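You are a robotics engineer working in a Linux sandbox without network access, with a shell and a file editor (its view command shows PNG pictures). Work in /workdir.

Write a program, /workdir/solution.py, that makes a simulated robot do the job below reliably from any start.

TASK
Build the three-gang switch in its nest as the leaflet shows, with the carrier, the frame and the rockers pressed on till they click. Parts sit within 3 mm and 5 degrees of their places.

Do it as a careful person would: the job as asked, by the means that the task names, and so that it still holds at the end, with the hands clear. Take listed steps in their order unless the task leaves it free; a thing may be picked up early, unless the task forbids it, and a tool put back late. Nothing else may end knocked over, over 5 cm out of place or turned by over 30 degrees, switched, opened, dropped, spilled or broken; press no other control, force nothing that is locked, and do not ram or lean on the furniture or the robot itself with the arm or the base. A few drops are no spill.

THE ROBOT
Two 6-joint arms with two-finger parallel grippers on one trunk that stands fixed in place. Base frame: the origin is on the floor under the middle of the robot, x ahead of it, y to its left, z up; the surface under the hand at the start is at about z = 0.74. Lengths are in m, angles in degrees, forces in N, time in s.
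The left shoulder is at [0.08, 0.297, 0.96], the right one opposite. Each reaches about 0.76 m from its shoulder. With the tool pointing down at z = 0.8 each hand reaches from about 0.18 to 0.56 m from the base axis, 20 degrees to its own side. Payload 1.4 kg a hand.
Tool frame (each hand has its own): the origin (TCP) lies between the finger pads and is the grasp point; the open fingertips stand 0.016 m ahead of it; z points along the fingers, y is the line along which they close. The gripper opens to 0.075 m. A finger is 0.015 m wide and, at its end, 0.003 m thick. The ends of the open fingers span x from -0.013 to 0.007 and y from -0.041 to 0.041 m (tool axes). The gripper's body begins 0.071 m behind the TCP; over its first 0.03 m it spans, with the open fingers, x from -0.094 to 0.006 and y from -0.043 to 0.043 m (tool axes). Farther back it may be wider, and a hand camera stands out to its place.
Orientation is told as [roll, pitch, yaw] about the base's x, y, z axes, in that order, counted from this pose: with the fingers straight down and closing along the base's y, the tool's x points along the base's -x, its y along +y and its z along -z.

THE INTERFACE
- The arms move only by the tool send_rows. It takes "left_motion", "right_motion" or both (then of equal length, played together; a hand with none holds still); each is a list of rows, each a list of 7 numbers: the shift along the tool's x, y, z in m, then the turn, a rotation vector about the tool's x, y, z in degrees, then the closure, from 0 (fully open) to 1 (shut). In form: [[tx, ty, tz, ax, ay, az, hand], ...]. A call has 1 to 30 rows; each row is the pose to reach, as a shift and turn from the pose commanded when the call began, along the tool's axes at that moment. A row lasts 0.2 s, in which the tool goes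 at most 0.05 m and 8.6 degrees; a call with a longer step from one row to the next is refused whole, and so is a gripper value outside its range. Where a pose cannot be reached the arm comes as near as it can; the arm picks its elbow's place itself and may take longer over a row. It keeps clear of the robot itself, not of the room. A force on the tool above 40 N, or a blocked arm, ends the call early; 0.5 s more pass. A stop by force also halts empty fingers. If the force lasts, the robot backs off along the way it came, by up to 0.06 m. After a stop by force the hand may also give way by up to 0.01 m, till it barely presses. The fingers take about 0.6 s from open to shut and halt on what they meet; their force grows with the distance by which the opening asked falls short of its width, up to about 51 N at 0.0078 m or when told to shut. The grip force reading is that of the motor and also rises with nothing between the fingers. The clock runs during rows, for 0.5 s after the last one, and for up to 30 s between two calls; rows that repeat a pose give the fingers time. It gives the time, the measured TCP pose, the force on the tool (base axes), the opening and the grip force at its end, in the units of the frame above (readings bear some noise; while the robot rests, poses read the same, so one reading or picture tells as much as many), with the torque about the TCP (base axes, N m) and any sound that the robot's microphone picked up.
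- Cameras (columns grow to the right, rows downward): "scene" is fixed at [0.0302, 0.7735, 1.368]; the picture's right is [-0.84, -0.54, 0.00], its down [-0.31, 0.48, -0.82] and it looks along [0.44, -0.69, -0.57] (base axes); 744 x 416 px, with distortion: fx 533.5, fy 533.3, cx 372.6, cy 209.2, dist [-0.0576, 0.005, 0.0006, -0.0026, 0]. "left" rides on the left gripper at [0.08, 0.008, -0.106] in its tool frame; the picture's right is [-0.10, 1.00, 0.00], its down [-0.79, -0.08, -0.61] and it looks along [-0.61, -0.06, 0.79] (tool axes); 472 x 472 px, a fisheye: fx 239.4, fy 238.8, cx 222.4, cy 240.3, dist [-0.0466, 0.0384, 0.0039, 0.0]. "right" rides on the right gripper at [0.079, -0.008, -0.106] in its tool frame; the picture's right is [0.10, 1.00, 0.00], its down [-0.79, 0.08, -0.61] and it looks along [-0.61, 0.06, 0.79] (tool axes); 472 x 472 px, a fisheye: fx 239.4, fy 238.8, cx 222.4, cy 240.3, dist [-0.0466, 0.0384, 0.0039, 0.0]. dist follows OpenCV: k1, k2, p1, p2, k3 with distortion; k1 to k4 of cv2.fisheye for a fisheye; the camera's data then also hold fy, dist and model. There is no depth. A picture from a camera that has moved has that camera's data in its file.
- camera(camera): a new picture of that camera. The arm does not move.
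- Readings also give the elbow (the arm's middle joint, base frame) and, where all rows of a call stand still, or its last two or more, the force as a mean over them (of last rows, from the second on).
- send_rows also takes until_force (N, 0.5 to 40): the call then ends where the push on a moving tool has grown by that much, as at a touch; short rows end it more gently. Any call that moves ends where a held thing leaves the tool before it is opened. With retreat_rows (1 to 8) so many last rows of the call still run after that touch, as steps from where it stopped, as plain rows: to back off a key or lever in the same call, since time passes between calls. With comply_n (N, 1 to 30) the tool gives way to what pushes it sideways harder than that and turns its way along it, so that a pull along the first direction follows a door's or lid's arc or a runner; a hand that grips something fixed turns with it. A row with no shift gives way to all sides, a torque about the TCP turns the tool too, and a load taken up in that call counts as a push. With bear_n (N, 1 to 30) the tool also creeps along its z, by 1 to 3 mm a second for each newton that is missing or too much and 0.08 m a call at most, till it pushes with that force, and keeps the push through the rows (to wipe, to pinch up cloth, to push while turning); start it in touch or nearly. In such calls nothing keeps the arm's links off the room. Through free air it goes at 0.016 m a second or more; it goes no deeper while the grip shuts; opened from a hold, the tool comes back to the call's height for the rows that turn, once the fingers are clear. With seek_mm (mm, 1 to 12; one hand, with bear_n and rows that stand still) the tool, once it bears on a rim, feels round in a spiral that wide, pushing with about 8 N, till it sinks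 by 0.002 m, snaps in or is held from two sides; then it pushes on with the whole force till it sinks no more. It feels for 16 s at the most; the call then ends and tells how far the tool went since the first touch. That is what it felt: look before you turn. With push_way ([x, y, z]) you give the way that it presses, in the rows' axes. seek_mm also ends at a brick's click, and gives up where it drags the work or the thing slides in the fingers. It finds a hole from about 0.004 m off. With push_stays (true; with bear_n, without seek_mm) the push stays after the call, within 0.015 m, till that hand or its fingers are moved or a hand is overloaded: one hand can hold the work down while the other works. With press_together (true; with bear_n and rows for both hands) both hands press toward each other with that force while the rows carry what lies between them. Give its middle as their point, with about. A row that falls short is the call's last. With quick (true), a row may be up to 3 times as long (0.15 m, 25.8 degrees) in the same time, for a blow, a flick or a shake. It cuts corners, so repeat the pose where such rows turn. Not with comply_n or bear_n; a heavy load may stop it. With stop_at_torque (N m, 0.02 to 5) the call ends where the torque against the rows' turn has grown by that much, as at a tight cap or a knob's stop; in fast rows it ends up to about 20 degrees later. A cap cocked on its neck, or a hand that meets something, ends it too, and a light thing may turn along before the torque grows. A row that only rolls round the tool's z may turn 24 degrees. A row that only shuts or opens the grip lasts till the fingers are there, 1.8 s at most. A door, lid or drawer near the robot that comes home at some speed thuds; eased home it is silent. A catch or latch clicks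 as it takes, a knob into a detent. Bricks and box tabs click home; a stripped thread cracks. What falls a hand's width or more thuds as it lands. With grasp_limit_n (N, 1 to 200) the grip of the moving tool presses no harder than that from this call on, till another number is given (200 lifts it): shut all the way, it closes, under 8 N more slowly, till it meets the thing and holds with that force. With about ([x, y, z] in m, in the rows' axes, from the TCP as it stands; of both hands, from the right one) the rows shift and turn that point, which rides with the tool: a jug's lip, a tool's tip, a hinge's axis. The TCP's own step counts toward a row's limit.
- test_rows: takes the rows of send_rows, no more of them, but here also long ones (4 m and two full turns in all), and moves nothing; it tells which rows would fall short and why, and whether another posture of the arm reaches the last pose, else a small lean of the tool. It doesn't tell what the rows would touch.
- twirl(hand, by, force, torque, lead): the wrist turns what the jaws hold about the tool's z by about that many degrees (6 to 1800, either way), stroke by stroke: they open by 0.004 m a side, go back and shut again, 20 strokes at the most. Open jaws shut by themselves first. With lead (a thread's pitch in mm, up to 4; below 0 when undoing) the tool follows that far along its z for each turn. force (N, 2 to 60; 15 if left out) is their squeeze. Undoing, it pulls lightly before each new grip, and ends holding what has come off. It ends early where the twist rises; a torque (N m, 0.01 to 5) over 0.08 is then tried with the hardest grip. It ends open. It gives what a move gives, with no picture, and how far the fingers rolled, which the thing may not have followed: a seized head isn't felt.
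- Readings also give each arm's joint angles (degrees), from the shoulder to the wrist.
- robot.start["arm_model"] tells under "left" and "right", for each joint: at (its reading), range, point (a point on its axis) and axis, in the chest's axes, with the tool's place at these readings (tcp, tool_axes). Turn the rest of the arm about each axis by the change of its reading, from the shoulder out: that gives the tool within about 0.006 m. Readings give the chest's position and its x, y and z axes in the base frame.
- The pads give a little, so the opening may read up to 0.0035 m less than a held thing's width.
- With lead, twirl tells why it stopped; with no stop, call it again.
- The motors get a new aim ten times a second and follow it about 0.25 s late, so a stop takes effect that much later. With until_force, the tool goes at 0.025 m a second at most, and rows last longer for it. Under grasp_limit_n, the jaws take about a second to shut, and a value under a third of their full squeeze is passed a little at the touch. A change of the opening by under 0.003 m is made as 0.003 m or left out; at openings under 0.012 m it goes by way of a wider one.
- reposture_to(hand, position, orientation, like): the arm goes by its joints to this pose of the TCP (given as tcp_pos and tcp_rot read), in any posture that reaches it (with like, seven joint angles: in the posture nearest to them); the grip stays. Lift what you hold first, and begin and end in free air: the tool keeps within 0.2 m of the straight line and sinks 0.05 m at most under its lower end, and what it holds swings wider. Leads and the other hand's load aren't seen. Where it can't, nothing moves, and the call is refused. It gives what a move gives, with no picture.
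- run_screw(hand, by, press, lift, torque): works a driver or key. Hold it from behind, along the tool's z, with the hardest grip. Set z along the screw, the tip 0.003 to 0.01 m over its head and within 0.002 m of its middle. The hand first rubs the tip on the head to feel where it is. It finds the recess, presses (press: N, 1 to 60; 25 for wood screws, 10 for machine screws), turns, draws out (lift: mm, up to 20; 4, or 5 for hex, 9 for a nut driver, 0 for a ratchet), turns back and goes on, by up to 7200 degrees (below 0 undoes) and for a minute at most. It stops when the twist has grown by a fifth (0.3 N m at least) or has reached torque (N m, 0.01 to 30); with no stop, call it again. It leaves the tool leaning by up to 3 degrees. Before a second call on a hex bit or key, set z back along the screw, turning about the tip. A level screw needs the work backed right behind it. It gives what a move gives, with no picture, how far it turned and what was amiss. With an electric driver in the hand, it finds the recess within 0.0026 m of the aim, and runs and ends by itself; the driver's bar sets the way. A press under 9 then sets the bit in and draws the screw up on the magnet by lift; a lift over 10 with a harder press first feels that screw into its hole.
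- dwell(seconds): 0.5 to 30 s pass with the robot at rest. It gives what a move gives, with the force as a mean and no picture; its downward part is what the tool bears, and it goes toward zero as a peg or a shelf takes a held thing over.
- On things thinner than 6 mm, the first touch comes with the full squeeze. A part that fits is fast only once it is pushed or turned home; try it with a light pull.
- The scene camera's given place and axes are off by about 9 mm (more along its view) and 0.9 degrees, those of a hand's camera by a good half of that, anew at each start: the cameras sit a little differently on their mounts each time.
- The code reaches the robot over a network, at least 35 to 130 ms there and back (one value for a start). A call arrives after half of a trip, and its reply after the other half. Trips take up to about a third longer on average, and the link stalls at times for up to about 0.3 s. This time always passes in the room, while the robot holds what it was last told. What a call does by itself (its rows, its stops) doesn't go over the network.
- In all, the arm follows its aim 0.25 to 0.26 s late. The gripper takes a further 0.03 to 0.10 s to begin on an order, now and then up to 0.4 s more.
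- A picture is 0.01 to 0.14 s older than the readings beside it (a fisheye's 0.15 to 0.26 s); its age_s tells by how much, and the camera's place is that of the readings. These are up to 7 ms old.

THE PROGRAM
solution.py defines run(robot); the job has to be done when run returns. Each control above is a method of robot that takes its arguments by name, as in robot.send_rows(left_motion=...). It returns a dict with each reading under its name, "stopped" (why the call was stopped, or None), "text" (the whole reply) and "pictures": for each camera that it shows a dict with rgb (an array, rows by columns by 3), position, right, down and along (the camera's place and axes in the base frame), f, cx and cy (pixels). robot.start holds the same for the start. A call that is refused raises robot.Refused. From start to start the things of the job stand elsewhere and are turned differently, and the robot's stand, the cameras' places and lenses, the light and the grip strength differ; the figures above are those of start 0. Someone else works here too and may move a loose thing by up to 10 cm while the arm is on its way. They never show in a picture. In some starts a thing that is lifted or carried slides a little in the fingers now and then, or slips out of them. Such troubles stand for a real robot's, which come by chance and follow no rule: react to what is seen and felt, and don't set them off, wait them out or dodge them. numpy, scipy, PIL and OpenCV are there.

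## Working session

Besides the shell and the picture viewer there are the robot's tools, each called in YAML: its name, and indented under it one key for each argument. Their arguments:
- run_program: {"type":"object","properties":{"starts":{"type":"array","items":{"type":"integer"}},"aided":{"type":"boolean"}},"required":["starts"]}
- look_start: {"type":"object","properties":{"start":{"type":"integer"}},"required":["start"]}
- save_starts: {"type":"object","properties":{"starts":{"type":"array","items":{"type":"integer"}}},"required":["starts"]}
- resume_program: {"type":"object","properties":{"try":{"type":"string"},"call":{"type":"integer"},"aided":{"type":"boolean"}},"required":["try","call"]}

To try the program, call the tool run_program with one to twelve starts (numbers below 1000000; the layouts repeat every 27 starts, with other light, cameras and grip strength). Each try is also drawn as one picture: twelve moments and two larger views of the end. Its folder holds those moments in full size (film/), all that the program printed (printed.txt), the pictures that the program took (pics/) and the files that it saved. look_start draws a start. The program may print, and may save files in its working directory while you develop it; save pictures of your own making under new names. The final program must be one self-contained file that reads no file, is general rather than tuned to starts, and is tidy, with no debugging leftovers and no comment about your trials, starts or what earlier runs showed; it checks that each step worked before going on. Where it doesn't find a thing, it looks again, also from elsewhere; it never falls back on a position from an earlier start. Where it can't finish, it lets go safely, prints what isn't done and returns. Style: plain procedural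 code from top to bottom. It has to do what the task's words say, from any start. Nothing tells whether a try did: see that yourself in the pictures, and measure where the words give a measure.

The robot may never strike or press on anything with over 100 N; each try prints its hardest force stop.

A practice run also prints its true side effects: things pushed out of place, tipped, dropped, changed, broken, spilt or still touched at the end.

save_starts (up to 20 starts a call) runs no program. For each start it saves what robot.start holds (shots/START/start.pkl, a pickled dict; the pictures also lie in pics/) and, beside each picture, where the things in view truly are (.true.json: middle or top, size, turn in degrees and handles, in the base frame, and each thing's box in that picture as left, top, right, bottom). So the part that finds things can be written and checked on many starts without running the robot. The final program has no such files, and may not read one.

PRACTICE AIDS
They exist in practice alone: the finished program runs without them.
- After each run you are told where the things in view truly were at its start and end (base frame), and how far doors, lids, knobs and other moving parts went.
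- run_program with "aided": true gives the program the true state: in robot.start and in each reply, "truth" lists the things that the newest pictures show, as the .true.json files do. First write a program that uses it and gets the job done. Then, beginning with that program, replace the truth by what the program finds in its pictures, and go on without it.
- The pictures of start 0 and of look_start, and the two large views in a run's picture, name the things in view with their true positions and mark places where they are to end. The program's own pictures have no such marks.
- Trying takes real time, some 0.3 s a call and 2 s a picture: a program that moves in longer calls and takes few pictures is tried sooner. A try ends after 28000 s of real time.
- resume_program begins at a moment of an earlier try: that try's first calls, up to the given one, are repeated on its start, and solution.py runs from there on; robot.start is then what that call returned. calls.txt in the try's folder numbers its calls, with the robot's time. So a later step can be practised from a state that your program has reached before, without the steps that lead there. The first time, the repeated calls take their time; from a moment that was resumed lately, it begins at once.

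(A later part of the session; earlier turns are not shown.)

```bash
cd /workdir; cat lib0.py
```

```text
import functools
import itertools
from types import SimpleNamespace

import cv2
import numpy as np
from numpy.linalg import inv, norm
from scipy.optimize import least_squares
from scipy.spatial.transform import Rotation

MM = 0.001
TABLE = 0.74
HANDS = ("left", "right")
SIDE = {"left": 1, "right": -1}
DOWN = np.diag([-1.0, 1.0, -1.0])
OPEN = 0.075

# What the program has found out so far; run() fills it.
S = SimpleNamespace()


# ---------------------------------------------------------------- poses

def pose(rot=np.eye(3), at=(0, 0, 0)):
    T = np.eye(4)
    T[:3, :3], T[:3, 3] = rot, at
    return T


def shift(x=0.0, y=0.0, z=0.0):
    return pose(at=(x, y, z))


def turn(axis, degrees):
    c, s = np.cos(np.radians(degrees)), np.sin(np.radians(degrees))
    i, j = {"x": (1, 2), "y": (2, 0), "z": (0, 1)}[axis]
    T = np.eye(4)
    T[i, i], T[i, j], T[j, i], T[j, j] = c, -s, s, c
    return T


def twist(v):
    """The pose for a rotation vector (radians) followed by a shift."""
    return pose(cv2.Rodrigues(np.array(v[:3], float))[0], v[3:6])


def untwist(T):
    return np.r_[Rotation.from_matrix(T[:3, :3]).as_rotvec(), T[:3, 3]]


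def apply(T, points):
    return np.asarray(points) @ T[:3, :3].T + T[:3, 3]


def angle(A, B):
    return np.degrees(np.arccos(np.clip((np.trace(A[:3, :3].T @ B[:3, :3]) - 1) / 2, -1, 1)))


def blend(A, B, share):
    return A @ twist(untwist(inv(A) @ B) * share)


def aimed(at, heading=0.0, tilt=0.0):
    """A tool pose whose fingers lean out by tilt towards heading."""
    return shift(*at) @ turn("z", heading) @ turn("y", -tilt) @ pose(DOWN)


def yaw_of(T):
    return np.degrees(np.arctan2(T[1, 0], T[0, 0]))


# ---------------------------------------------------------------- the arms

UPPER_ARM, FOREARM, ELBOW_BEND = 0.264, 0.2522, np.radians(13.76)
WRIST, HAND_LENGTH, HAND_OFFSET, SHOULDER_OFFSET = 0.074, 0.1665, 0.0437, 0.02
JOINT_LOW = np.radians([-140, -80, 10, -86, 6, -115])
JOINT_HIGH = np.radians([165, 114, 170, 86, 174, 115])
STICKING = np.radians([0.35, 0.85, 0.8, 0.5, 0.35, 0.45])
ROCKING = STICKING * [1, 1, -1, 1, -1, 1]
# Balls that stand for the hand and the wrist, and for each the corner of the part of the robot's body that it must avoid.
HAND_BALLS = np.array([(x, side * y, z, radius) for side in (-1, 1) for x, y, z, radius in
                       ((-5, 33, -22, 39), (76, 7, -137, 34), (-76, 56, -68, 25))] + [(-44, 0, -166, 30)]) * MM
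BODY = np.array([(0.151, 0.362, 0.86)] * 6 + [(0.151, 0.25, 1.2)])


def arm_base(hand):
    return np.array([0.06, 0.3 * SIDE[hand], 0.96])


def forward(hand, q):
    side, up = SIDE[hand], np.array([0, 0, 1.0])
    out = np.array([np.cos(q[0]), -side * np.sin(q[0]), 0])
    across = np.array([-out[1], out[0], 0])
    slope, pitch = q[1] + q[2] - ELBOW_BEND, np.pi - q[1] - q[2] - q[3]
    down, ahead = out * np.sin(pitch) - up * np.cos(pitch), out * np.cos(pitch) + up * np.sin(pitch)
    wrist = (arm_base(hand) + WRIST * down
             + out * (SHOULDER_OFFSET + UPPER_ARM * np.sin(q[1]) + FOREARM * np.sin(slope))
             + up * (UPPER_ARM * np.cos(q[1]) + FOREARM * np.cos(slope)))
    z = down * np.sin(q[4]) - side * across * np.cos(q[4])
    beside = across * np.sin(q[4]) + side * down * np.cos(q[4])
    x = -ahead * np.cos(q[5]) - side * beside * np.sin(q[5])
    y = beside * np.cos(q[5]) - side * ahead * np.sin(q[5])
    return pose(np.column_stack([x, y, z]), wrist + HAND_OFFSET * x + HAND_LENGTH * z)


def inverse(hand, T):
    """Joint angles for one or many tool poses, and the length the arm has to spare."""
    side = SIDE[hand]
    x, y, z = T[..., :3, 0], T[..., :3, 1], T[..., :3, 2]
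    wrist = T[..., :3, 3] - HAND_OFFSET * x - HAND_LENGTH * z - arm_base(hand)
    swing = np.arctan2(wrist[..., 1], wrist[..., 0])
    c, s = np.cos(swing), np.sin(swing)
    pitch = np.arctan2(z[..., 0] * c + z[..., 1] * s, -z[..., 2])
    lean = np.arcsin(np.clip(z[..., 1] * c - z[..., 0] * s, -1, 1))
    far = np.hypot(wrist[..., 0], wrist[..., 1]) - SHOULDER_OFFSET - WRIST * np.sin(pitch)
    high = wrist[..., 2] + WRIST * np.cos(pitch)
    span = np.hypot(far, high)
    bend = np.arccos(np.clip((span ** 2 - UPPER_ARM ** 2 - FOREARM ** 2) / (2 * UPPER_ARM * FOREARM), -1, 1))
    shoulder = np.arctan2(far, high) - np.arctan2(FOREARM * np.sin(bend), UPPER_ARM + FOREARM * np.cos(bend))
    ahead = np.stack([c * np.cos(pitch), s * np.cos(pitch), np.sin(pitch)], -1)
    roll = np.arctan2((y * ahead).sum(-1), -(x * ahead).sum(-1))
    elbow = bend + ELBOW_BEND
    q = [-side * swing, shoulder, elbow, np.pi - pitch - shoulder - elbow, np.pi / 2 + side * lean, -side * roll]
    return np.stack(q, -1), UPPER_ARM + FOREARM - span


def body_room(T):
    """For one or many tool poses, how far the hand stays from the robot's body."""
    places = HAND_BALLS[:, :3] @ T[..., :3, :3].swapaxes(-1, -2) + T[..., None, :3, 3]
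    outside = np.abs(places) - BODY
    return (norm(np.maximum(outside, 0), axis=-1) - HAND_BALLS[:, 3]).min(-1)


def reachable(hand, T, spare=0.006):
    q, left_over = inverse(hand, T)
    return (left_over > spare) & (q > JOINT_LOW).all(-1) & (q < JOINT_HIGH).all(-1) & (body_room(T) > 4 * spare - 0.016)


def drawn_in(hand, T, spare=0.005):
    """The pose, brought nearer till the arm has some length to spare: fully stretched, it feels false forces."""
    way = (arm_base(hand) - T[:3, 3]) * [1, 1, 0]
    for _ in range(4):
        T = shift(*way / norm(way) * max(0, spare - inverse(hand, T)[1])) @ T
    return T


def unbent(hand, T):
    """The pose, pitched and rolled about the TCP till the wrist's joints are within their ranges."""
    for _ in range(6):
        q = inverse(hand, T)[0]
        over = q - np.clip(q, JOINT_LOW - np.radians(1), JOINT_HIGH + np.radians(1))
        if not over[3] and not over[5]:
            break
        pitch = cv2.Rodrigues(-0.6 * over[3] * np.array([SIDE[hand] * np.sin(q[0]), np.cos(q[0]), 0]))[0]
        T = pose(pitch @ T[:3, :3], T[:3, 3]) @ turn("z", SIDE[hand] * np.degrees(over[5]))
    return T


def weight_levers(q):
    """How hard gravity pulls on each joint, in shares of its pull on the stretched arm."""
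    pitch = np.pi - q[1] - q[2] - q[3]
    hand = np.sin(pitch) * (0.4 + 0.6 * np.sin(q[4]))
    forearm = 0.8 * np.sin(q[1] + q[2] - ELBOW_BEND) + 0.2 * hand
    return np.array([0, 0.55 * np.sin(q[1]) + 0.45 * forearm, forearm, hand, -np.cos(pitch) * np.cos(q[4]), 0])


def true_pose(hand, q, errors=None):
    """Where the tool really is when the motors read q: offsets, sag and the tool's seat."""
    e = S.errors[hand] if errors is None else errors
    return forward(hand, q + e[:6] + e[6:12] * weight_levers(q)) @ twist(e[12:18])


def motor_pose(hand, T):
    """The pose that the motors read when the tool really is at T."""
    e = S.errors[hand]
    real = inverse(hand, T @ inv(twist(e[12:18])))[0]
    q = real - e[:6]
    return forward(hand, q - e[6:12] * weight_levers(q))


def reading(hand, reply=None):
    reply = reply or S.reply
    rot = Rotation.from_euler("xyz", reply[hand + "_tcp_rot"], degrees=True).as_matrix()
    return pose(rot @ DOWN, reply[hand + "_tcp_pos"])


def where(hand):
    return true_pose(hand, inverse(hand, reading(hand))[0])


def width(hand):
    return S.reply[hand + "_width"]


def between(A, B, step=0.035, degrees=7.0):
    count = int(np.ceil(max(norm((B - A)[:3, 3]) / step, angle(A, B) / degrees, 1)))
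    return [blend(A, B, (k + 1) / count) for k in range(count)]


def play(hand, poses, gap=None):
    """Send motor poses as rows and count the catches heard to take. Returns False if the call ended early or fell short."""
    if gap is not None:
        S.gap[hand] = gap
    closure = float(np.clip(1 - S.gap[hand] / OPEN, 0, 1))
    poses = [drawn_in(hand, unbent(hand, T), 3.4 * MM) for T in poses]
    poses = [T for A, B in zip([S.command[hand]] + poses, poses) for T in between(A, B, 0.046, 8.4)]
    for first in range(0, len(poses), 30):
        batch, back = poses[first:first + 30], inv(S.command[hand])
        steps = [untwist(back @ T) for T in batch]
        rows = [[*map(float, v[3:]), *map(float, np.degrees(v[:3])), closure] for v in steps]
        try:
            S.reply = S.robot.send_rows(**{hand + "_motion": rows})
        except S.robot.Refused:
            return False
        S.command[hand] = batch[-1]
        heard = " ".join(line for line in S.reply["text"].splitlines() if line.startswith("heard"))
        S.clicks += heard.count("snap") + heard.count("click") - heard.count("pop")
        if S.reply["stopped"] or "out of reach" in S.reply["text"]:
            S.command[hand], S.rests[hand] = forward(hand, inverse(hand, reading(hand))[0] - S.droop[hand] / 2), 0
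            return False
    return True


def easing(hand, T, rows=16):
    """Rows that rock the joints to and fro about T, ever less, which frees them of their friction."""
    q = inverse(hand, T)[0] - S.droop[hand]
    return [forward(hand, q + ROCKING * strength * (-1) ** k)
            for k, strength in enumerate(np.r_[np.linspace(1.9, 0.4, rows), 0])]


def swing(hand, A, B):
    """Motor poses from A to B with all joints turning evenly."""
    qa, qb = inverse(hand, A)[0], inverse(hand, B)[0]
    count = int(np.ceil(np.degrees(np.abs(qb - qa).max()) / 6)) + 1
    poses = [A]
    for k in range(count):
        poses += between(poses[-1], forward(hand, qa + (qb - qa) * (k + 1) / count), 0.045, 8.2)
    return poses[1:]


def move(hand, T, gap=None):
    """Slowly and straight to the true pose T, and to rest there."""
    goal = motor_pose(hand, T)
    return play(hand, between(S.command[hand], goal, 0.008) + easing(hand, goal), gap)


def settle(hand, T, within, gap, narrow, lead):
    """Come to rest at the true pose T, as nearly as friction allows; within counts along the room's axes.

    Moving fingers may shake a joint loose, so the pose must also hold once they have gone from gap to narrow.
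    lead is how far beyond T the hand is aimed; it is improved in place. A stretched arm rests at less certain heights.
    """
    stretched = inverse(hand, T)[1] < 0.013
    attempts, within, blocked = (14, within * np.array([1.4, 1, 1.8]), 0.02) if stretched else (6, within, 0.012)
    for attempt in range(attempts):
        for step in (lambda: move(hand, shift(*lead) @ T, gap), lambda: narrow == gap or play(hand, [S.command[hand]], narrow)):
            if not step():
                return False
            off = (where(hand) - T)[:3, 3]
            note("settle", attempt, r1(off / MM), "spare %.1f" % (inverse(hand, reading(hand))[1] / MM), "t %.0f" % S.reply["time_s"]) if attempt else None
            if norm(off / within) > 1 + 1.2 * attempt / attempts:
                break
        else:
            return True
        if off[2] - lead[2] > blocked:
            return False
        lead -= off / (attempt + 2.5 + 2 * stretched)
    return norm(off / within) < 3 - stretched / 2


# ---------------------------------------------------------------- pictures

def project(pic, points):
    """Pixels of points given in the fisheye camera's frame."""
    k, off = pic["dist"], np.hypot(points[..., 0], points[..., 1]) + 1e-12
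    t = np.arctan2(off, points[..., 2])
    t2 = t * t
    scale = t * (1 + t2 * (k[0] + t2 * (k[1] + t2 * (k[2] + t2 * k[3])))) / off
    return np.stack([pic["cx"] + pic["f"] * scale * points[..., 0],
                     pic["cy"] + pic["fy"] * scale * points[..., 1]], -1)


def rays(pic, pixels):
    k = pic["dist"]
    x, y = (pixels[..., 0] - pic["cx"]) / pic["f"], (pixels[..., 1] - pic["cy"]) / pic["fy"]
    off = np.hypot(x, y) + 1e-12
    grid = np.linspace(0, 1.6, 800)
    t = np.interp(off, grid * (1 + k[0] * grid ** 2 + k[1] * grid ** 4 + k[2] * grid ** 6 + k[3] * grid ** 8), grid)
    return np.stack([np.sin(t) * x / off, np.sin(t) * y / off, np.cos(t)], -1)


def given_pose(pic):
    u, _, v = np.linalg.svd(np.column_stack([pic["right"], pic["down"], pic["along"]]))
    return pose(u @ v, pic["position"])


def camera_pose(pic):
    return true_pose(pic["hand"], pic["q"]) @ S.mount[pic["hand"]]


def prepare(pic, hand, gap):
    """Add to a picture the joint angles, the camera's true pose and the colour gradients."""
    pic = dict(pic, hand=hand, gap=gap)
    pic["q"] = inverse(hand, given_pose(pic) @ inv(S.given_mount[hand]))[0]
    pic["pose"] = camera_pose(pic)
    rgb = cv2.GaussianBlur(pic["rgb"].astype(np.float32), (0, 0), 0.6)
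    tones = np.dstack([rgb.mean(2), 2 * (rgb[..., 0] - rgb[..., 1]), 1.5 * (rgb[..., 2] - rgb[..., 1])])
    pic["dx"], pic["dy"] = cv2.Scharr(tones, -1, 1, 0) / 32, cv2.Scharr(tones, -1, 0, 1) / 32
    return pic


def look(hand):
    return prepare(S.robot.camera(camera=hand)["pictures"][hand], hand, width(hand))


def in_view(pic, pixels, margin=4):
    size = np.array(pic["rgb"].shape[1::-1])
    return ((pixels > margin) & (pixels < size - 1 - margin)).all(-1) & (
        norm(pixels - [pic["cx"], pic["cy"]], axis=-1) < 1.02 * pic["f"] - margin)


def lookup(image, pixels):
    at = np.clip(np.rint(pixels).astype(int), 0, np.array(image.shape[1::-1]) - 1)
    return image[at[..., 1], at[..., 0]]


# ---------------------------------------------------------------- edge models

def rectangle(x, y, z, length, depth, inside=0):
    """Four edges; inside is +1 where the inside is brighter, -1 where darker, 0 if either."""
    corners = [(x + a * length / 2, y + b * depth / 2, z) for a, b in ((-1, -1), (1, -1), (1, 1), (-1, 1))]
    return [(corners[k], corners[(k + 1) % 4], inside) for k in range(4)]


def circle(x, y, z, radius, inside=0):
    corners = [(x + 1.05 * radius * np.cos(a), y + 1.05 * radius * np.sin(a), z) for a in np.arange(10) * np.pi / 5]
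    return [(corners[k], corners[(k + 1) % 10], inside) for k in range(10)]


def box_edges(x, y, low, high, length, depth):
    top, foot = rectangle(x, y, high, length, depth), rectangle(x, y, low, length, depth)
    return top + foot + [(a[0], b[0], 0) for a, b in zip(top, foot)]


def spans(boxes):
    """Lowest and highest corners of boxes given in mm as (x, y, low, high, length, depth)."""
    return np.array([[(x - length / 2, y - depth / 2, low), (x + length / 2, y + depth / 2, high)]
                     for x, y, low, high, length, depth in boxes], float).reshape(-1, 2, 3) * MM


def edge_model(edges, boxes=(), step=1.5):
    """Points along edges, and the boxes that may hide them; from mm."""
    points, ways, signs = [np.zeros((0, 3))], [np.zeros((0, 3))], []
    for a, b, sign in edges:
        a, b = np.array(a, float), np.array(b, float)
        length = norm(b - a)
        count = max(1, round((length - 2) / step))
        share = 0.5 + ((np.arange(count) + 0.5) / count - 0.5) * max(length - 2, 0) / length
        points.append(a + share[:, None] * (b - a))
        ways.append(np.tile((b - a) / length, (count, 1)))
        signs += [sign] * count
    return SimpleNamespace(points=np.vstack(points) * MM, ways=np.vstack(ways), signs=np.array(signs, int),
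                           faces=np.zeros((len(signs), 2, 3)), bevels=np.zeros(len(signs)), boxes=spans(boxes))


def picked(model, which):
    return SimpleNamespace(**{name: value if name == "boxes" else value[which] for name, value in vars(model).items()})


def joined(models):
    return SimpleNamespace(**{name: np.concatenate([getattr(m, name) for m in models]) for name in vars(models[0])})


def inside(points, boxes, margin=0.0):
    return ((points[..., None, :] > boxes[:, 0] - margin) & (points[..., None, :] < boxes[:, 1] + margin)).all(-1).any(-1)


def solid(layers, marks=(), step=1.2):
    """The edge model of a body made of layers, each some boxes and the bevel of their outer edges."""
    body, models = spans([box for boxes, _ in layers for box in boxes]), [edge_model(marks, (), step)]
    for boxes, bevel in layers:
        for box in boxes:
            model = edge_model(box_edges(*box), [box], step)
            across = np.sign(model.points - model.boxes[0].mean(0))[:, None] * np.eye(3)
            model.faces = across[np.abs(model.ways) < 0.5].reshape(-1, 2, 3)
            filled = [inside(model.points + 1e-4 * (a * model.faces[:, 0] + b * model.faces[:, 1]), body)
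                      for a, b in ((1, 1), (1, -1), (-1, 1))]
            outer = (np.abs(model.points) > np.abs(spans(boxes)).max((0, 1)) - 1e-6)[:, :2].any(1)
            model.bevels = bevel * MM * outer
            end = np.abs((model.points - model.boxes[0].mean(0)) * model.ways).sum(1) + model.bevels
            whole = end < np.abs((model.boxes[0, 1] - model.boxes[0, 0]) * model.ways).sum(1) / 2
            models.append(picked(model, ~np.any(filled, axis=0) & whole))
    return joined(models)


def outline(model, eye):
    """Where the edges show from this eye, bevels allowed for, and how sharp they look."""
    facing = np.einsum("nij,nj->ni", model.faces, eye - model.points)
    crease = (facing > 0).all(1)
    first = np.where(crease, 0.5, (facing[:, 0] > 0) == (facing.sum(1) > 0))[:, None]
    cut = first * model.faces[:, 0] + (1 - first) * model.faces[:, 1]
    sharp = np.where(crease, 0.5 / (1 + (model.bevels / (0.6 * MM)) ** 2), 1.0)
    return model.points - cut * model.bevels[:, None], sharp


def hidden(points, eye, boxes):
    """Which points the boxes hide from the eye."""
    way = (eye - points + 1e-10)[:, None]
    a, b = (boxes[:, 0] + 2e-5 - points[:, None]) / way, (boxes[:, 1] - 2e-5 - points[:, None]) / way
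    return (np.maximum(np.minimum(a, b).max(2), 0) < np.minimum(np.maximum(a, b).min(2), 1)).any(1)


def edge_pixels(pic, T, points, ways):
    """Pixels and outward normals of edge points; T takes them to the camera's frame."""
    pixels = project(pic, apply(T, points))
    along = project(pic, apply(T, points + ways * 1e-4)) - pixels
    along /= norm(along, axis=1, keepdims=True) + 1e-12
    return pixels, np.column_stack([along[:, 1], -along[:, 0]])


def match_edges(pic, T, model, reach, covered=None):
    """Find in the picture the edge nearest to each visible model point."""
    points, sharp = outline(model, inv(T)[:3, 3])
    pixels, normals = edge_pixels(pic, T, points, model.ways)
    seen = in_view(pic, pixels) & ~hidden(model.points, inv(T)[:3, 3], model.boxes)
    if covered is not None:
        seen &= ~lookup(covered, pixels)
    pixels, normals, signs = pixels[seen], normals[seen], model.signs[seen, None]
    if not seen.any():
        return points[seen], pixels, normals, np.zeros(0), np.zeros(0)
    offsets = np.arange(-np.ceil(2.5 * reach + 1), np.ceil(2.5 * reach + 1) + 0.1, 0.5)
    at = (pixels[:, None] + offsets[:, None] * normals[:, None]).astype(np.float32)
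    slope = (cv2.remap(pic["dx"], at, None, cv2.INTER_CUBIC) * normals[:, None, :1]
             + cv2.remap(pic["dy"], at, None, cv2.INTER_CUBIC) * normals[:, None, 1:])
    strength = np.where(signs == 0, norm(slope, axis=2), np.maximum(0, slope[..., 0] * signs))
    peaks = (strength[:, 1:-1] >= strength[:, :-2]) & (strength[:, 1:-1] > strength[:, 2:])
    merit = peaks * np.sqrt(strength[:, 1:-1]) * np.exp(-0.5 * (offsets[1:-1] / (1.5 * reach)) ** 2)
    row, k = np.arange(len(pixels)), merit.argmax(1) + 1
    before, peak, after = strength[row, k - 1], strength[row, k], strength[row, k + 1]
    off = offsets[k] + np.clip(0.25 * (before - after) / np.minimum(before - 2 * peak + after, -1e-6), -0.5, 0.5)
    weights = (merit.max(1) > 0) * peak ** 2 / (peak ** 2 + 16) * np.exp(-0.5 * (off / reach) ** 2)
    return points[seen], pixels + normals * off[:, None], normals, weights * sharp[seen], sharp[seen]


def fit_edges(views, T, spread, reaches=(3, 2, 1.5, 1, 1, 0.7, 0.7), seat=np.eye(4)):
    """Move the pose T till the model's edges lie on those in the pictures.

    views holds (picture, camera pose, model, covered pixels). spread says how far T may be
    off about (degrees) and along (mm) its own axes; the model sits at seat in T.
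    Returns the model's pose and the share of its edges found.
    """
    scale, v, score = np.r_[np.radians(spread[:3]), np.array(spread[3:]) * MM], np.zeros(6), 0.0
    for reach in reaches:
        normal, side, found = np.eye(6), v.copy(), np.zeros(2)
        for pic, camera, model, covered in views:
            start = inv(camera) @ T
            points, pixels, normals, weights, worth = match_edges(pic, start @ twist(v * scale) @ seat, model, reach, covered)
            misses = [((project(pic, apply(start @ twist((v + d) * scale) @ seat, points)) - pixels) * normals).sum(1)
                      for d in np.vstack([np.zeros(6), np.eye(6) * 1e-3])]
            slopes = (np.array(misses[1:]) - misses[0]) / 1e-3
            normal += (slopes * weights) @ slopes.T
            side += (slopes * weights) @ misses[0]
            found += weights.sum(), worth.sum()
        v -= np.linalg.solve(normal, side)
        score = found[0] / max(found[1], 10)
    return T @ twist(v * scale) @ seat, score


def search_edges(pic, T, model, pixels_off, yaws=(0,), scales=(1,), covered=None):
    """The pose near T (model to camera) whose edges fit best, over shifts, turns and distances."""
    slope = cv2.GaussianBlur(np.dstack([pic["dx"][..., 0], pic["dy"][..., 0]]), (0, 0), 1.2)
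    slope /= norm(slope, axis=2, keepdims=True) + 4
    if covered is not None:
        slope[covered] = 0
    pad = 2 * pixels_off + 1
    slope = np.pad(slope, ((pad, pad), (pad, pad), (0, 0)))
    seen = ~hidden(model.points, inv(T)[:3, 3], model.boxes)
    seen &= np.cumsum(seen) % max(1, seen.sum() // 200) == 0
    best = (-np.inf, T, np.zeros(2))
    for yaw, scale in itertools.product(yaws, scales):
        tried = T @ turn("z", yaw)
        tried[:3, 3] *= scale
        pixels, normals = edge_pixels(pic, tried, model.points[seen], model.ways[seen])
        corners = np.clip(np.rint(pixels).astype(int) + pad - pixels_off, 0, np.array(slope.shape[1::-1]) - pad)
        votes = np.zeros((pad, pad), np.float32)
        for (u, v), normal, sign in zip(corners, normals.astype(np.float32), model.signs[seen]):
            vote = slope[v:v + pad, u:u + pad] @ normal
            votes += vote * sign if sign else 0.6 * np.abs(vote)
        if votes.max() > best[0]:
            best = (votes.max(), tried, np.array(np.unravel_index(votes.argmax(), votes.shape))[::-1] - pixels_off)
    _, T, off = best
    middle = project(pic, T[:3, 3])
    return twist(np.r_[np.cross(rays(pic, middle), rays(pic, middle + off)), 0, 0, 0]) @ T


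# ---------------------------------------------------------------- the fingers

def finger_model(gap):
    """The fingers' outline as their own camera sees it, in the tool's frame."""
    edges = []
    for side in (-1, 1):
        for a, b in (((6.8, 2.6, 15), (6.8, 5.6, -2)), ((7, 6.3, -9), (7, 16.1, -33)),
                     ((-11, -0.1, 14), (-41.6, 1.55, -22)), ((7, -0.3, 16), (7, 2.7, 16))):
            edges.append((*[(x, side * (gap / MM / 2 + y), z) for x, y, z in (a, b)], 0))
    model = edge_model(edges, step=1.5)
    return picked(model, np.repeat(np.arange(len(model.points)), np.where(model.points[:, 2] > 15.9 * MM, 4, 1)))


def fill(mask, pic, T, corners, value=1):
    """Paint the outline of a convex body with these corners."""
    pairs = np.array(list(itertools.combinations(range(len(corners)), 2)))
    share = np.linspace(0, 1, 5)[:, None, None]
    points = (corners[pairs[:, 0]] * share + corners[pairs[:, 1]] * (1 - share)).reshape(-1, 3)
    outline = cv2.convexHull(np.rint(project(pic, apply(T, points)) * 8).astype(np.int32))
    cv2.fillConvexPoly(mask, outline, value, cv2.LINE_8, 3)


def finger_pieces(gap):
    """Each finger as convex pieces, in the tool's frame."""
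    levels = [(16, -6.5, 0, 2.5), (-6, -25, 0, 6.3), (-45, -60, 0, 22), (-62, -94, 0, 24)]
    return [np.array([(x, side * (gap / MM / 2 + y), z) for z, back, inner, outer in pair
                      for x, y in ((7, inner), (7, outer), (back, inner), (back, inner + 2.5))]) * MM
            for side in (-1, 1) for pair in zip(levels, levels[1:])]


def hand_mask(pic, margin=2):
    """The pixels that the hand itself covers."""
    mask, T = np.zeros(pic["rgb"].shape[:2], np.uint8), inv(S.mount[pic["hand"]])
    for piece in finger_pieces(pic["gap"]):
        fill(mask, pic, T, piece)
    mask[int(project(pic, apply(T, [0.007, 0, -0.05]))[1]):] = 1
    return cv2.dilate(mask, np.ones((2 * margin + 1,) * 2, np.uint8)) > 0


def covered_in(pic):
    if "covered" not in pic:
        pic["covered"] = hand_mask(pic)
    return pic["covered"]


# ---------------------------------------------------------------- the nest
# Its frame: origin in the middle of the housing's top, x along it towards the lamp, y towards the bar.

PITCH = 30
FIXTURE_EDGES = [edge for a in (-1, 1) for edge in rectangle(a * 57.5, 0, -6.6, 9.5, 29.6, 1) + [
    edge for b in (-1, 1) for edge in rectangle(a * 34, b * 31.45, -6.6, 21.7, 9.7, 1)
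    + circle(a * 66.8, b * 37.8, -13.3, 4.1, 1)]]
HOUSING_EDGES = (rectangle(0, 0, 0, 104, 52, 1) + rectangle(0, 17.95, 0, 72.3, 9.1, -1)
                 + rectangle(44.45, 0.25, 0, 8.4, 14.4, -1)
                 + [edge for x in (-PITCH, 0, PITCH) for edge in
                    rectangle(x, 0.4, 0, 12.4, 20.55, -1) + rectangle(x, -17.35, 0, 14.4, 10.1, -1)])
HOUSING_BOX = (0, 0, -14, 0, 104, 52)
EMPTY_NEST = edge_model(FIXTURE_EDGES + HOUSING_EDGES, [HOUSING_BOX], 2)


def start_up(robot):
    S.robot, S.reply = robot, robot.start
    S.command = {hand: reading(hand) for hand in HANDS}
    S.loose, S.built, S.fixtures, S.failed, S.held, S.working = [], [], [], [], None, None
    S.droop = {hand: np.zeros(6) for hand in HANDS}
    S.gap = {hand: OPEN for hand in HANDS}
    S.rests = {hand: 30 for hand in HANDS}
    S.errors = {hand: np.zeros(18) for hand in HANDS}
    S.gains, S.given_mount, S.mount, S.sightings, S.nest, S.clicks = {}, {}, {}, [], None, 0
    S.detours, S.searches, S.losses, S.in_order = 0, 0, 0, []
    for hand in HANDS:
        model = robot.start["arm_model"][hand]
        u, _, v = np.linalg.svd(np.array(model["tool_axes"]).T)
        tool = pose(u @ v, robot.start[hand + "_tcp_pos"])
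        S.given_mount[hand] = S.mount[hand] = inv(tool) @ given_pose(robot.start["pictures"][hand])


def fit_mount(hand, pics):
    """Where the camera really sits on the hand, from the fingers' outline at several openings."""
    views = [(pic, np.eye(4), finger_model(pic["gap"]), None) for pic in pics]
    by_hue = [(dict(pic, dx=pic["dx"][..., [1, 1]], dy=pic["dy"][..., [1, 1]]), *rest) for pic, *rest in views]
    given, spread, best = inv(S.given_mount[hand]), (0.4, 0.4, 0.4, 10, 10, 10), (0, None)
    for along, (pic, _, model, _) in itertools.product(np.arange(-0.018, 0.013, 0.006), by_hue[::2]):
        T = pose(given[:3, :3], search_edges(pic, shift(z=along) @ given, model, 26)[:3, 3])
        best = max(best, fit_edges(by_hue, T, spread, (4, 3, 3, 2, 2, 1.5))[::-1], key=lambda found: found[0])
    T, score = fit_edges(views, best[1], spread, (1.5, 1, 1, 0.7, 0.7))
    return score, inv(T)
```

```bash
cd /workdir; cat lib1.py
```

```text
from lib0 import *

CAMERA_BOX = apply(shift(80, 0, -106) @ turn("y", -37), list(itertools.product((-11, 11), (-14, -5, 5, 14), (-28, -17, -7, 3)))) * MM
HAND_CORNERS = np.vstack([CAMERA_BOX, np.array([(x, y, z) for x, z in ((7, 16), (-13, 16), (7, -71), (-97, -51))
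                                                for y in (-43, 43)]) * MM])
SAFE = TABLE + 0.075


def lifted(T, level=SAFE):
    """The pose raised till all of the hand and its load is above the level."""
    points = HAND_CORNERS
    if S.held:
        points = np.vstack([points, apply(S.held.pose, S.held.corners)])
    return shift(z=max(0, level - apply(T, points)[:, 2].min())) @ T


def kept_off(T):
    """The pose, moved ahead till the hand is well clear of the robot's body."""
    for ahead in np.arange(0, 0.15, 0.005):
        if body_room(shift(x=ahead) @ T) > 0.02:
            break
    return shift(x=ahead) @ T


def way_to(hand, goal, level):
    """Motor poses that lead to the goal through the free room above the table."""
    first, last = (drawn_in(hand, lifted(P, level)) for P in (S.command[hand], goal))
    poses = [S.command[hand]]
    for P in [first] + [drawn_in(hand, kept_off(lifted(P, level))) for P in swing(hand, first, last)] + [last, goal]:
        poses += between(poses[-1], P, 0.045, 8.3)
    return poses[1:]


def travel(hand, T, gap=None, level=SAFE, ease=False):
    """To the true pose T; if the arm is stopped, once more on a higher way."""
    goal = drawn_in(hand, motor_pose(hand, drawn_in(hand, T)), 4 * MM)
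    if not any(play(hand, way_to(hand, goal, height) + (easing(hand, goal) if ease else [goal] * 2), gap)
               for height in (level, level + 0.03)):
        return False
    if ease and S.rests[hand] >= 4:
        S.droop[hand] += 0.15 * np.clip(inverse(hand, reading(hand))[0] - inverse(hand, goal)[0], -STICKING, STICKING)
    # A stop leaves the commanded pose unknown; the places where the arm comes to rest tell it anew.
    while S.rests[hand] < 4 and play(hand, easing(hand, goal)):
        S.rests[hand] += 1
        asked = forward(hand, inverse(hand, reading(hand))[0] - S.droop[hand])
        S.command[hand] = blend(S.command[hand], asked, 1 / S.rests[hand])
    return True


def park(hand, gap=None):
    return travel(hand, aimed((0.27, 0.45 * SIDE[hand], 0.93), 15 * SIDE[hand]), gap)


# ---------------------------------------------------------------- colours

MAT = np.array([57.0, 88.0, 76.0], np.float32)
WORK_AREA = np.array(list(itertools.product(np.arange(0.26, 0.7, 0.012), np.arange(-0.54, 0.54, 0.012), [TABLE])))


def note_cast(pic):
    """Learn a camera's colour cast from a picture of the table, most of which the mat covers."""
    pixels = project(pic, apply(inv(pic["pose"]), WORK_AREA))
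    table = lookup(cv2.blur(pic["rgb"], (5, 5)), pixels[in_view(pic, pixels) & ~lookup(covered_in(pic), pixels)])
    S.gains[pic["hand"]] = MAT / np.float32(np.maximum(np.median(table, axis=0), 1))


def balanced(pic):
    """The picture with its colours scaled so that the mat has its usual green."""
    if "balanced" not in pic:
        rgb = cv2.GaussianBlur(pic["rgb"].astype(np.float32), (0, 0), 0.8) * S.gains[pic["hand"]]
        some = cv2.blur(rgb, (5, 5))[::4, ::4].reshape(-1, 3)
        green = some[(some[:, 1] > 1.15 * some[:, 0] + 3) & (some[:, 1] > some[:, 2]) & (some[:, 2] > 0.5 * some[:, 1])]
        pic["balanced"] = rgb * MAT / np.median(green, axis=0) if len(green) > 200 else rgb
    return pic["balanced"]


def chroma(rgb):
    """Redness, blueness and lightness."""
    r, g, b = np.moveaxis(np.log(rgb + 6), -1, 0)
    return r - g, b - g, g - np.log(MAT[1] + 6)


def from_above(pic, level, step=0.002):
    """The table as seen from above: colours, which of them are valid, and their places."""
    x, y = np.meshgrid(np.arange(0.2, 0.86, step), np.arange(-0.66, 0.66, step))
    places = np.dstack([x, y, np.full_like(x, level)])
    pixels = project(pic, apply(inv(pic["pose"]), places))
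    valid = in_view(pic, pixels) & ~lookup(hand_mask(pic, 4), pixels)
    return cv2.remap(balanced(pic), pixels.astype(np.float32), None, cv2.INTER_LINEAR), valid, places


# ---------------------------------------------------------------- finding the nest

NEST_TOP = TABLE + 0.024


def fit_nest(pic, guess, model=EMPTY_NEST, pixels_off=0, covered=None):
    """The nest's pose in the camera's frame, from a guess of it, and the share of its edges found."""
    covered = covered_in(pic) if covered is None else covered
    if pixels_off:
        wide = pixels_off > 15
        guess = search_edges(pic, guess, model, pixels_off, (-9, -6, -3, 0, 3, 6, 9) if wide else (0,),
                             (0.94, 0.97, 1, 1.03, 1.06) if wide else (0.98, 1, 1.02), covered)
    return fit_edges([(pic, np.eye(4), model, covered)], guess, [2, 2, 2, 4, 4, 4])


def find_nest(pics):
    """The nest is the large blue-grey thing whose edges fit the model."""
    best = (0, np.eye(4))
    for pic in pics:
        rgb, valid, places = from_above(pic, NEST_TOP - 0.012)
        red, blue, _ = chroma(rgb)
        mask = cv2.morphologyEx((valid & (red > -0.25) & (red < 0.12) & (blue > -0.03)).astype(np.uint8),
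                                cv2.MORPH_CLOSE, np.ones((5, 5)))
        _, labels, stats, _ = cv2.connectedComponentsWithStats(cv2.morphologyEx(mask, cv2.MORPH_OPEN, np.ones((9, 9))))
        for k in np.nonzero((stats[:, 4] > 2000) & (stats[:, 4] < 6500))[0]:
            middle, sides, slant = cv2.minAreaRect((places[labels == k][:, :2] / MM).astype(np.float32))
            for flip in (0, 180):
                guess = shift(middle[0] * MM, middle[1] * MM, NEST_TOP) @ turn("z", slant + flip + 90 * (sides[1] > sides[0]))
                T, score = fit_nest(pic, inv(pic["pose"]) @ guess, pixels_off=20)
                best = max(best, (score, pic["pose"] @ T), key=lambda found: found[0])
    return best


# ---------------------------------------------------------------- calibrating the arms on the nest

ERROR_SPREAD = np.r_[np.radians([1.2, 1.5, 1.5, 1.5, 1.5, 3, 0.01, 0.6, 0.6, 0.5, 0.4, 0.01, 0.7, 0.7, 0.7]), 0.002, 0.002, 0.003]


def calibrate():
    """Fit the arms' errors and the nest's place to all sightings of the nest."""
    def unpack(v):
        return ({"left": v[:18] * ERROR_SPREAD, "right": v[18:36] * ERROR_SPREAD},
                shift(v[36] * 0.01, v[37] * 0.01, NEST_TOP) @ turn("z", v[38]))

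    def misses(v):
        errors, nest = unpack(v)
        out = [v[:36]]
        for hand, q, seen in S.sightings:
            miss = untwist(inv(true_pose(hand, q, errors[hand]) @ S.mount[hand] @ seen) @ nest)
            far = norm(seen[:3, 3]) / 0.2
            out += [miss[:3] / np.radians(0.15 + 0.15 * far ** 2), miss[3:] / ((0.5 + 0.3 * far ** 2) * MM)]
        return np.concatenate(out)

    v = np.r_[S.errors["left"] / ERROR_SPREAD, S.errors["right"] / ERROR_SPREAD, S.nest[:2, 3] * 100, yaw_of(S.nest)]
    S.errors, S.nest = unpack(least_squares(misses, v, loss="soft_l1", f_scale=2, max_nfev=15, ftol=1e-4).x)
    return misses(v)


def viewpoint(hand, target, heading, tilt, distance, off=22):
    """The tool pose whose camera sees the target at this distance, off degrees from the fingers' direction."""
    T = aimed((0, 0, 0), heading, tilt)
    sight = apply(T @ turn("y", -off), [0, 0, distance])
    return shift(*np.array(target) - sight - apply(T, S.mount[hand][:3, 3])) @ T


def sight_nest(pic, pixels_off):
    T, score = fit_nest(pic, inv(pic["pose"]) @ S.nest, pixels_off=pixels_off)
    if score > 0.6:
        S.sightings.append((pic["hand"], pic["q"], T))
    note("nest %.2f" % score)


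def calibrate_arm(hand):
    """Look at the nest from many sides. Returns the pictures."""
    pics = []
    for heading, tilt, distance in [(0, 12, 0.27), (35, 30, 0.22), (0, 38, 0.21), (-35, 15, 0.2),
                                    (-90, 42, 0.21), (-90, 25, 0.2), (-60, 30, 0.26), (0, 25, 0.19)]:
        T = viewpoint(hand, S.nest[:3, 3], heading * SIDE[hand], tilt, distance, 15)
        travel(hand, lifted(T, TABLE + 0.06), level=TABLE + 0.06)
        pics.append(look(hand))
        sight_nest(pics[-1], 30 if len(pics) < 3 else 10)
        if len(pics) < 3:
            calibrate()
    calibrate()
    return pics


def overview(hand, aside=0.0):
    """Pictures of this arm's half of the table."""
    pics = []
    for x, y, tilt in [(0.3, 0.4, 0), (0.44, 0.47, 15), (0.57, 0.48, 27), (0.6, 0.28, 27), (0.53, 0.08, 24),
                       (0.42, 0.12, 15), (0.29, 0.15, 0)]:
        travel(hand, aimed((x - abs(aside), y * SIDE[hand] + aside, 0.92), 0, tilt), OPEN)
        pics.append(look(hand))
    return pics


def calibrate_camera(hand):
    for aside in (0, -0.08, 0.06):
        pics = []
        for gap in (0.075, 0.045, 0.015):
            travel(hand, aimed((0.3 - abs(aside), (0.42 + aside) * SIDE[hand], 0.88), 0, -20), gap)
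            play(hand, [S.command[hand]] * 2)
            pics.append(look(hand))
        score, S.mount[hand] = fit_mount(hand, pics)
        note("mount %.2f" % score, tw(inv(S.given_mount[hand]) @ S.mount[hand]))
        if score > 0.65:
            return


def get_ready():
    """Find the nest and learn the errors of the cameras and arms. Returns pictures of the whole table, if it found the nest."""
    pics = []
    for hand in HANDS:
        note_cast(prepare(S.robot.start["pictures"][hand], hand, OPEN))
        park(hand)
    for hand in HANDS:
        calibrate_camera(hand)
        for aside in (0, -0.05, 0.05):
            pics += overview(hand, aside)
            if S.nest is None:
                score, T = find_nest(pics[-7:])
                S.nest = shift(*T[:2, 3], NEST_TOP) @ turn("z", yaw_of(T)) if score > 0.55 else None
            if S.nest is not None:
                break
        else:
            return []
        pics += calibrate_arm(hand)
        park(hand)
    return [dict(pic, pose=camera_pose(pic)) for pic in pics]
```

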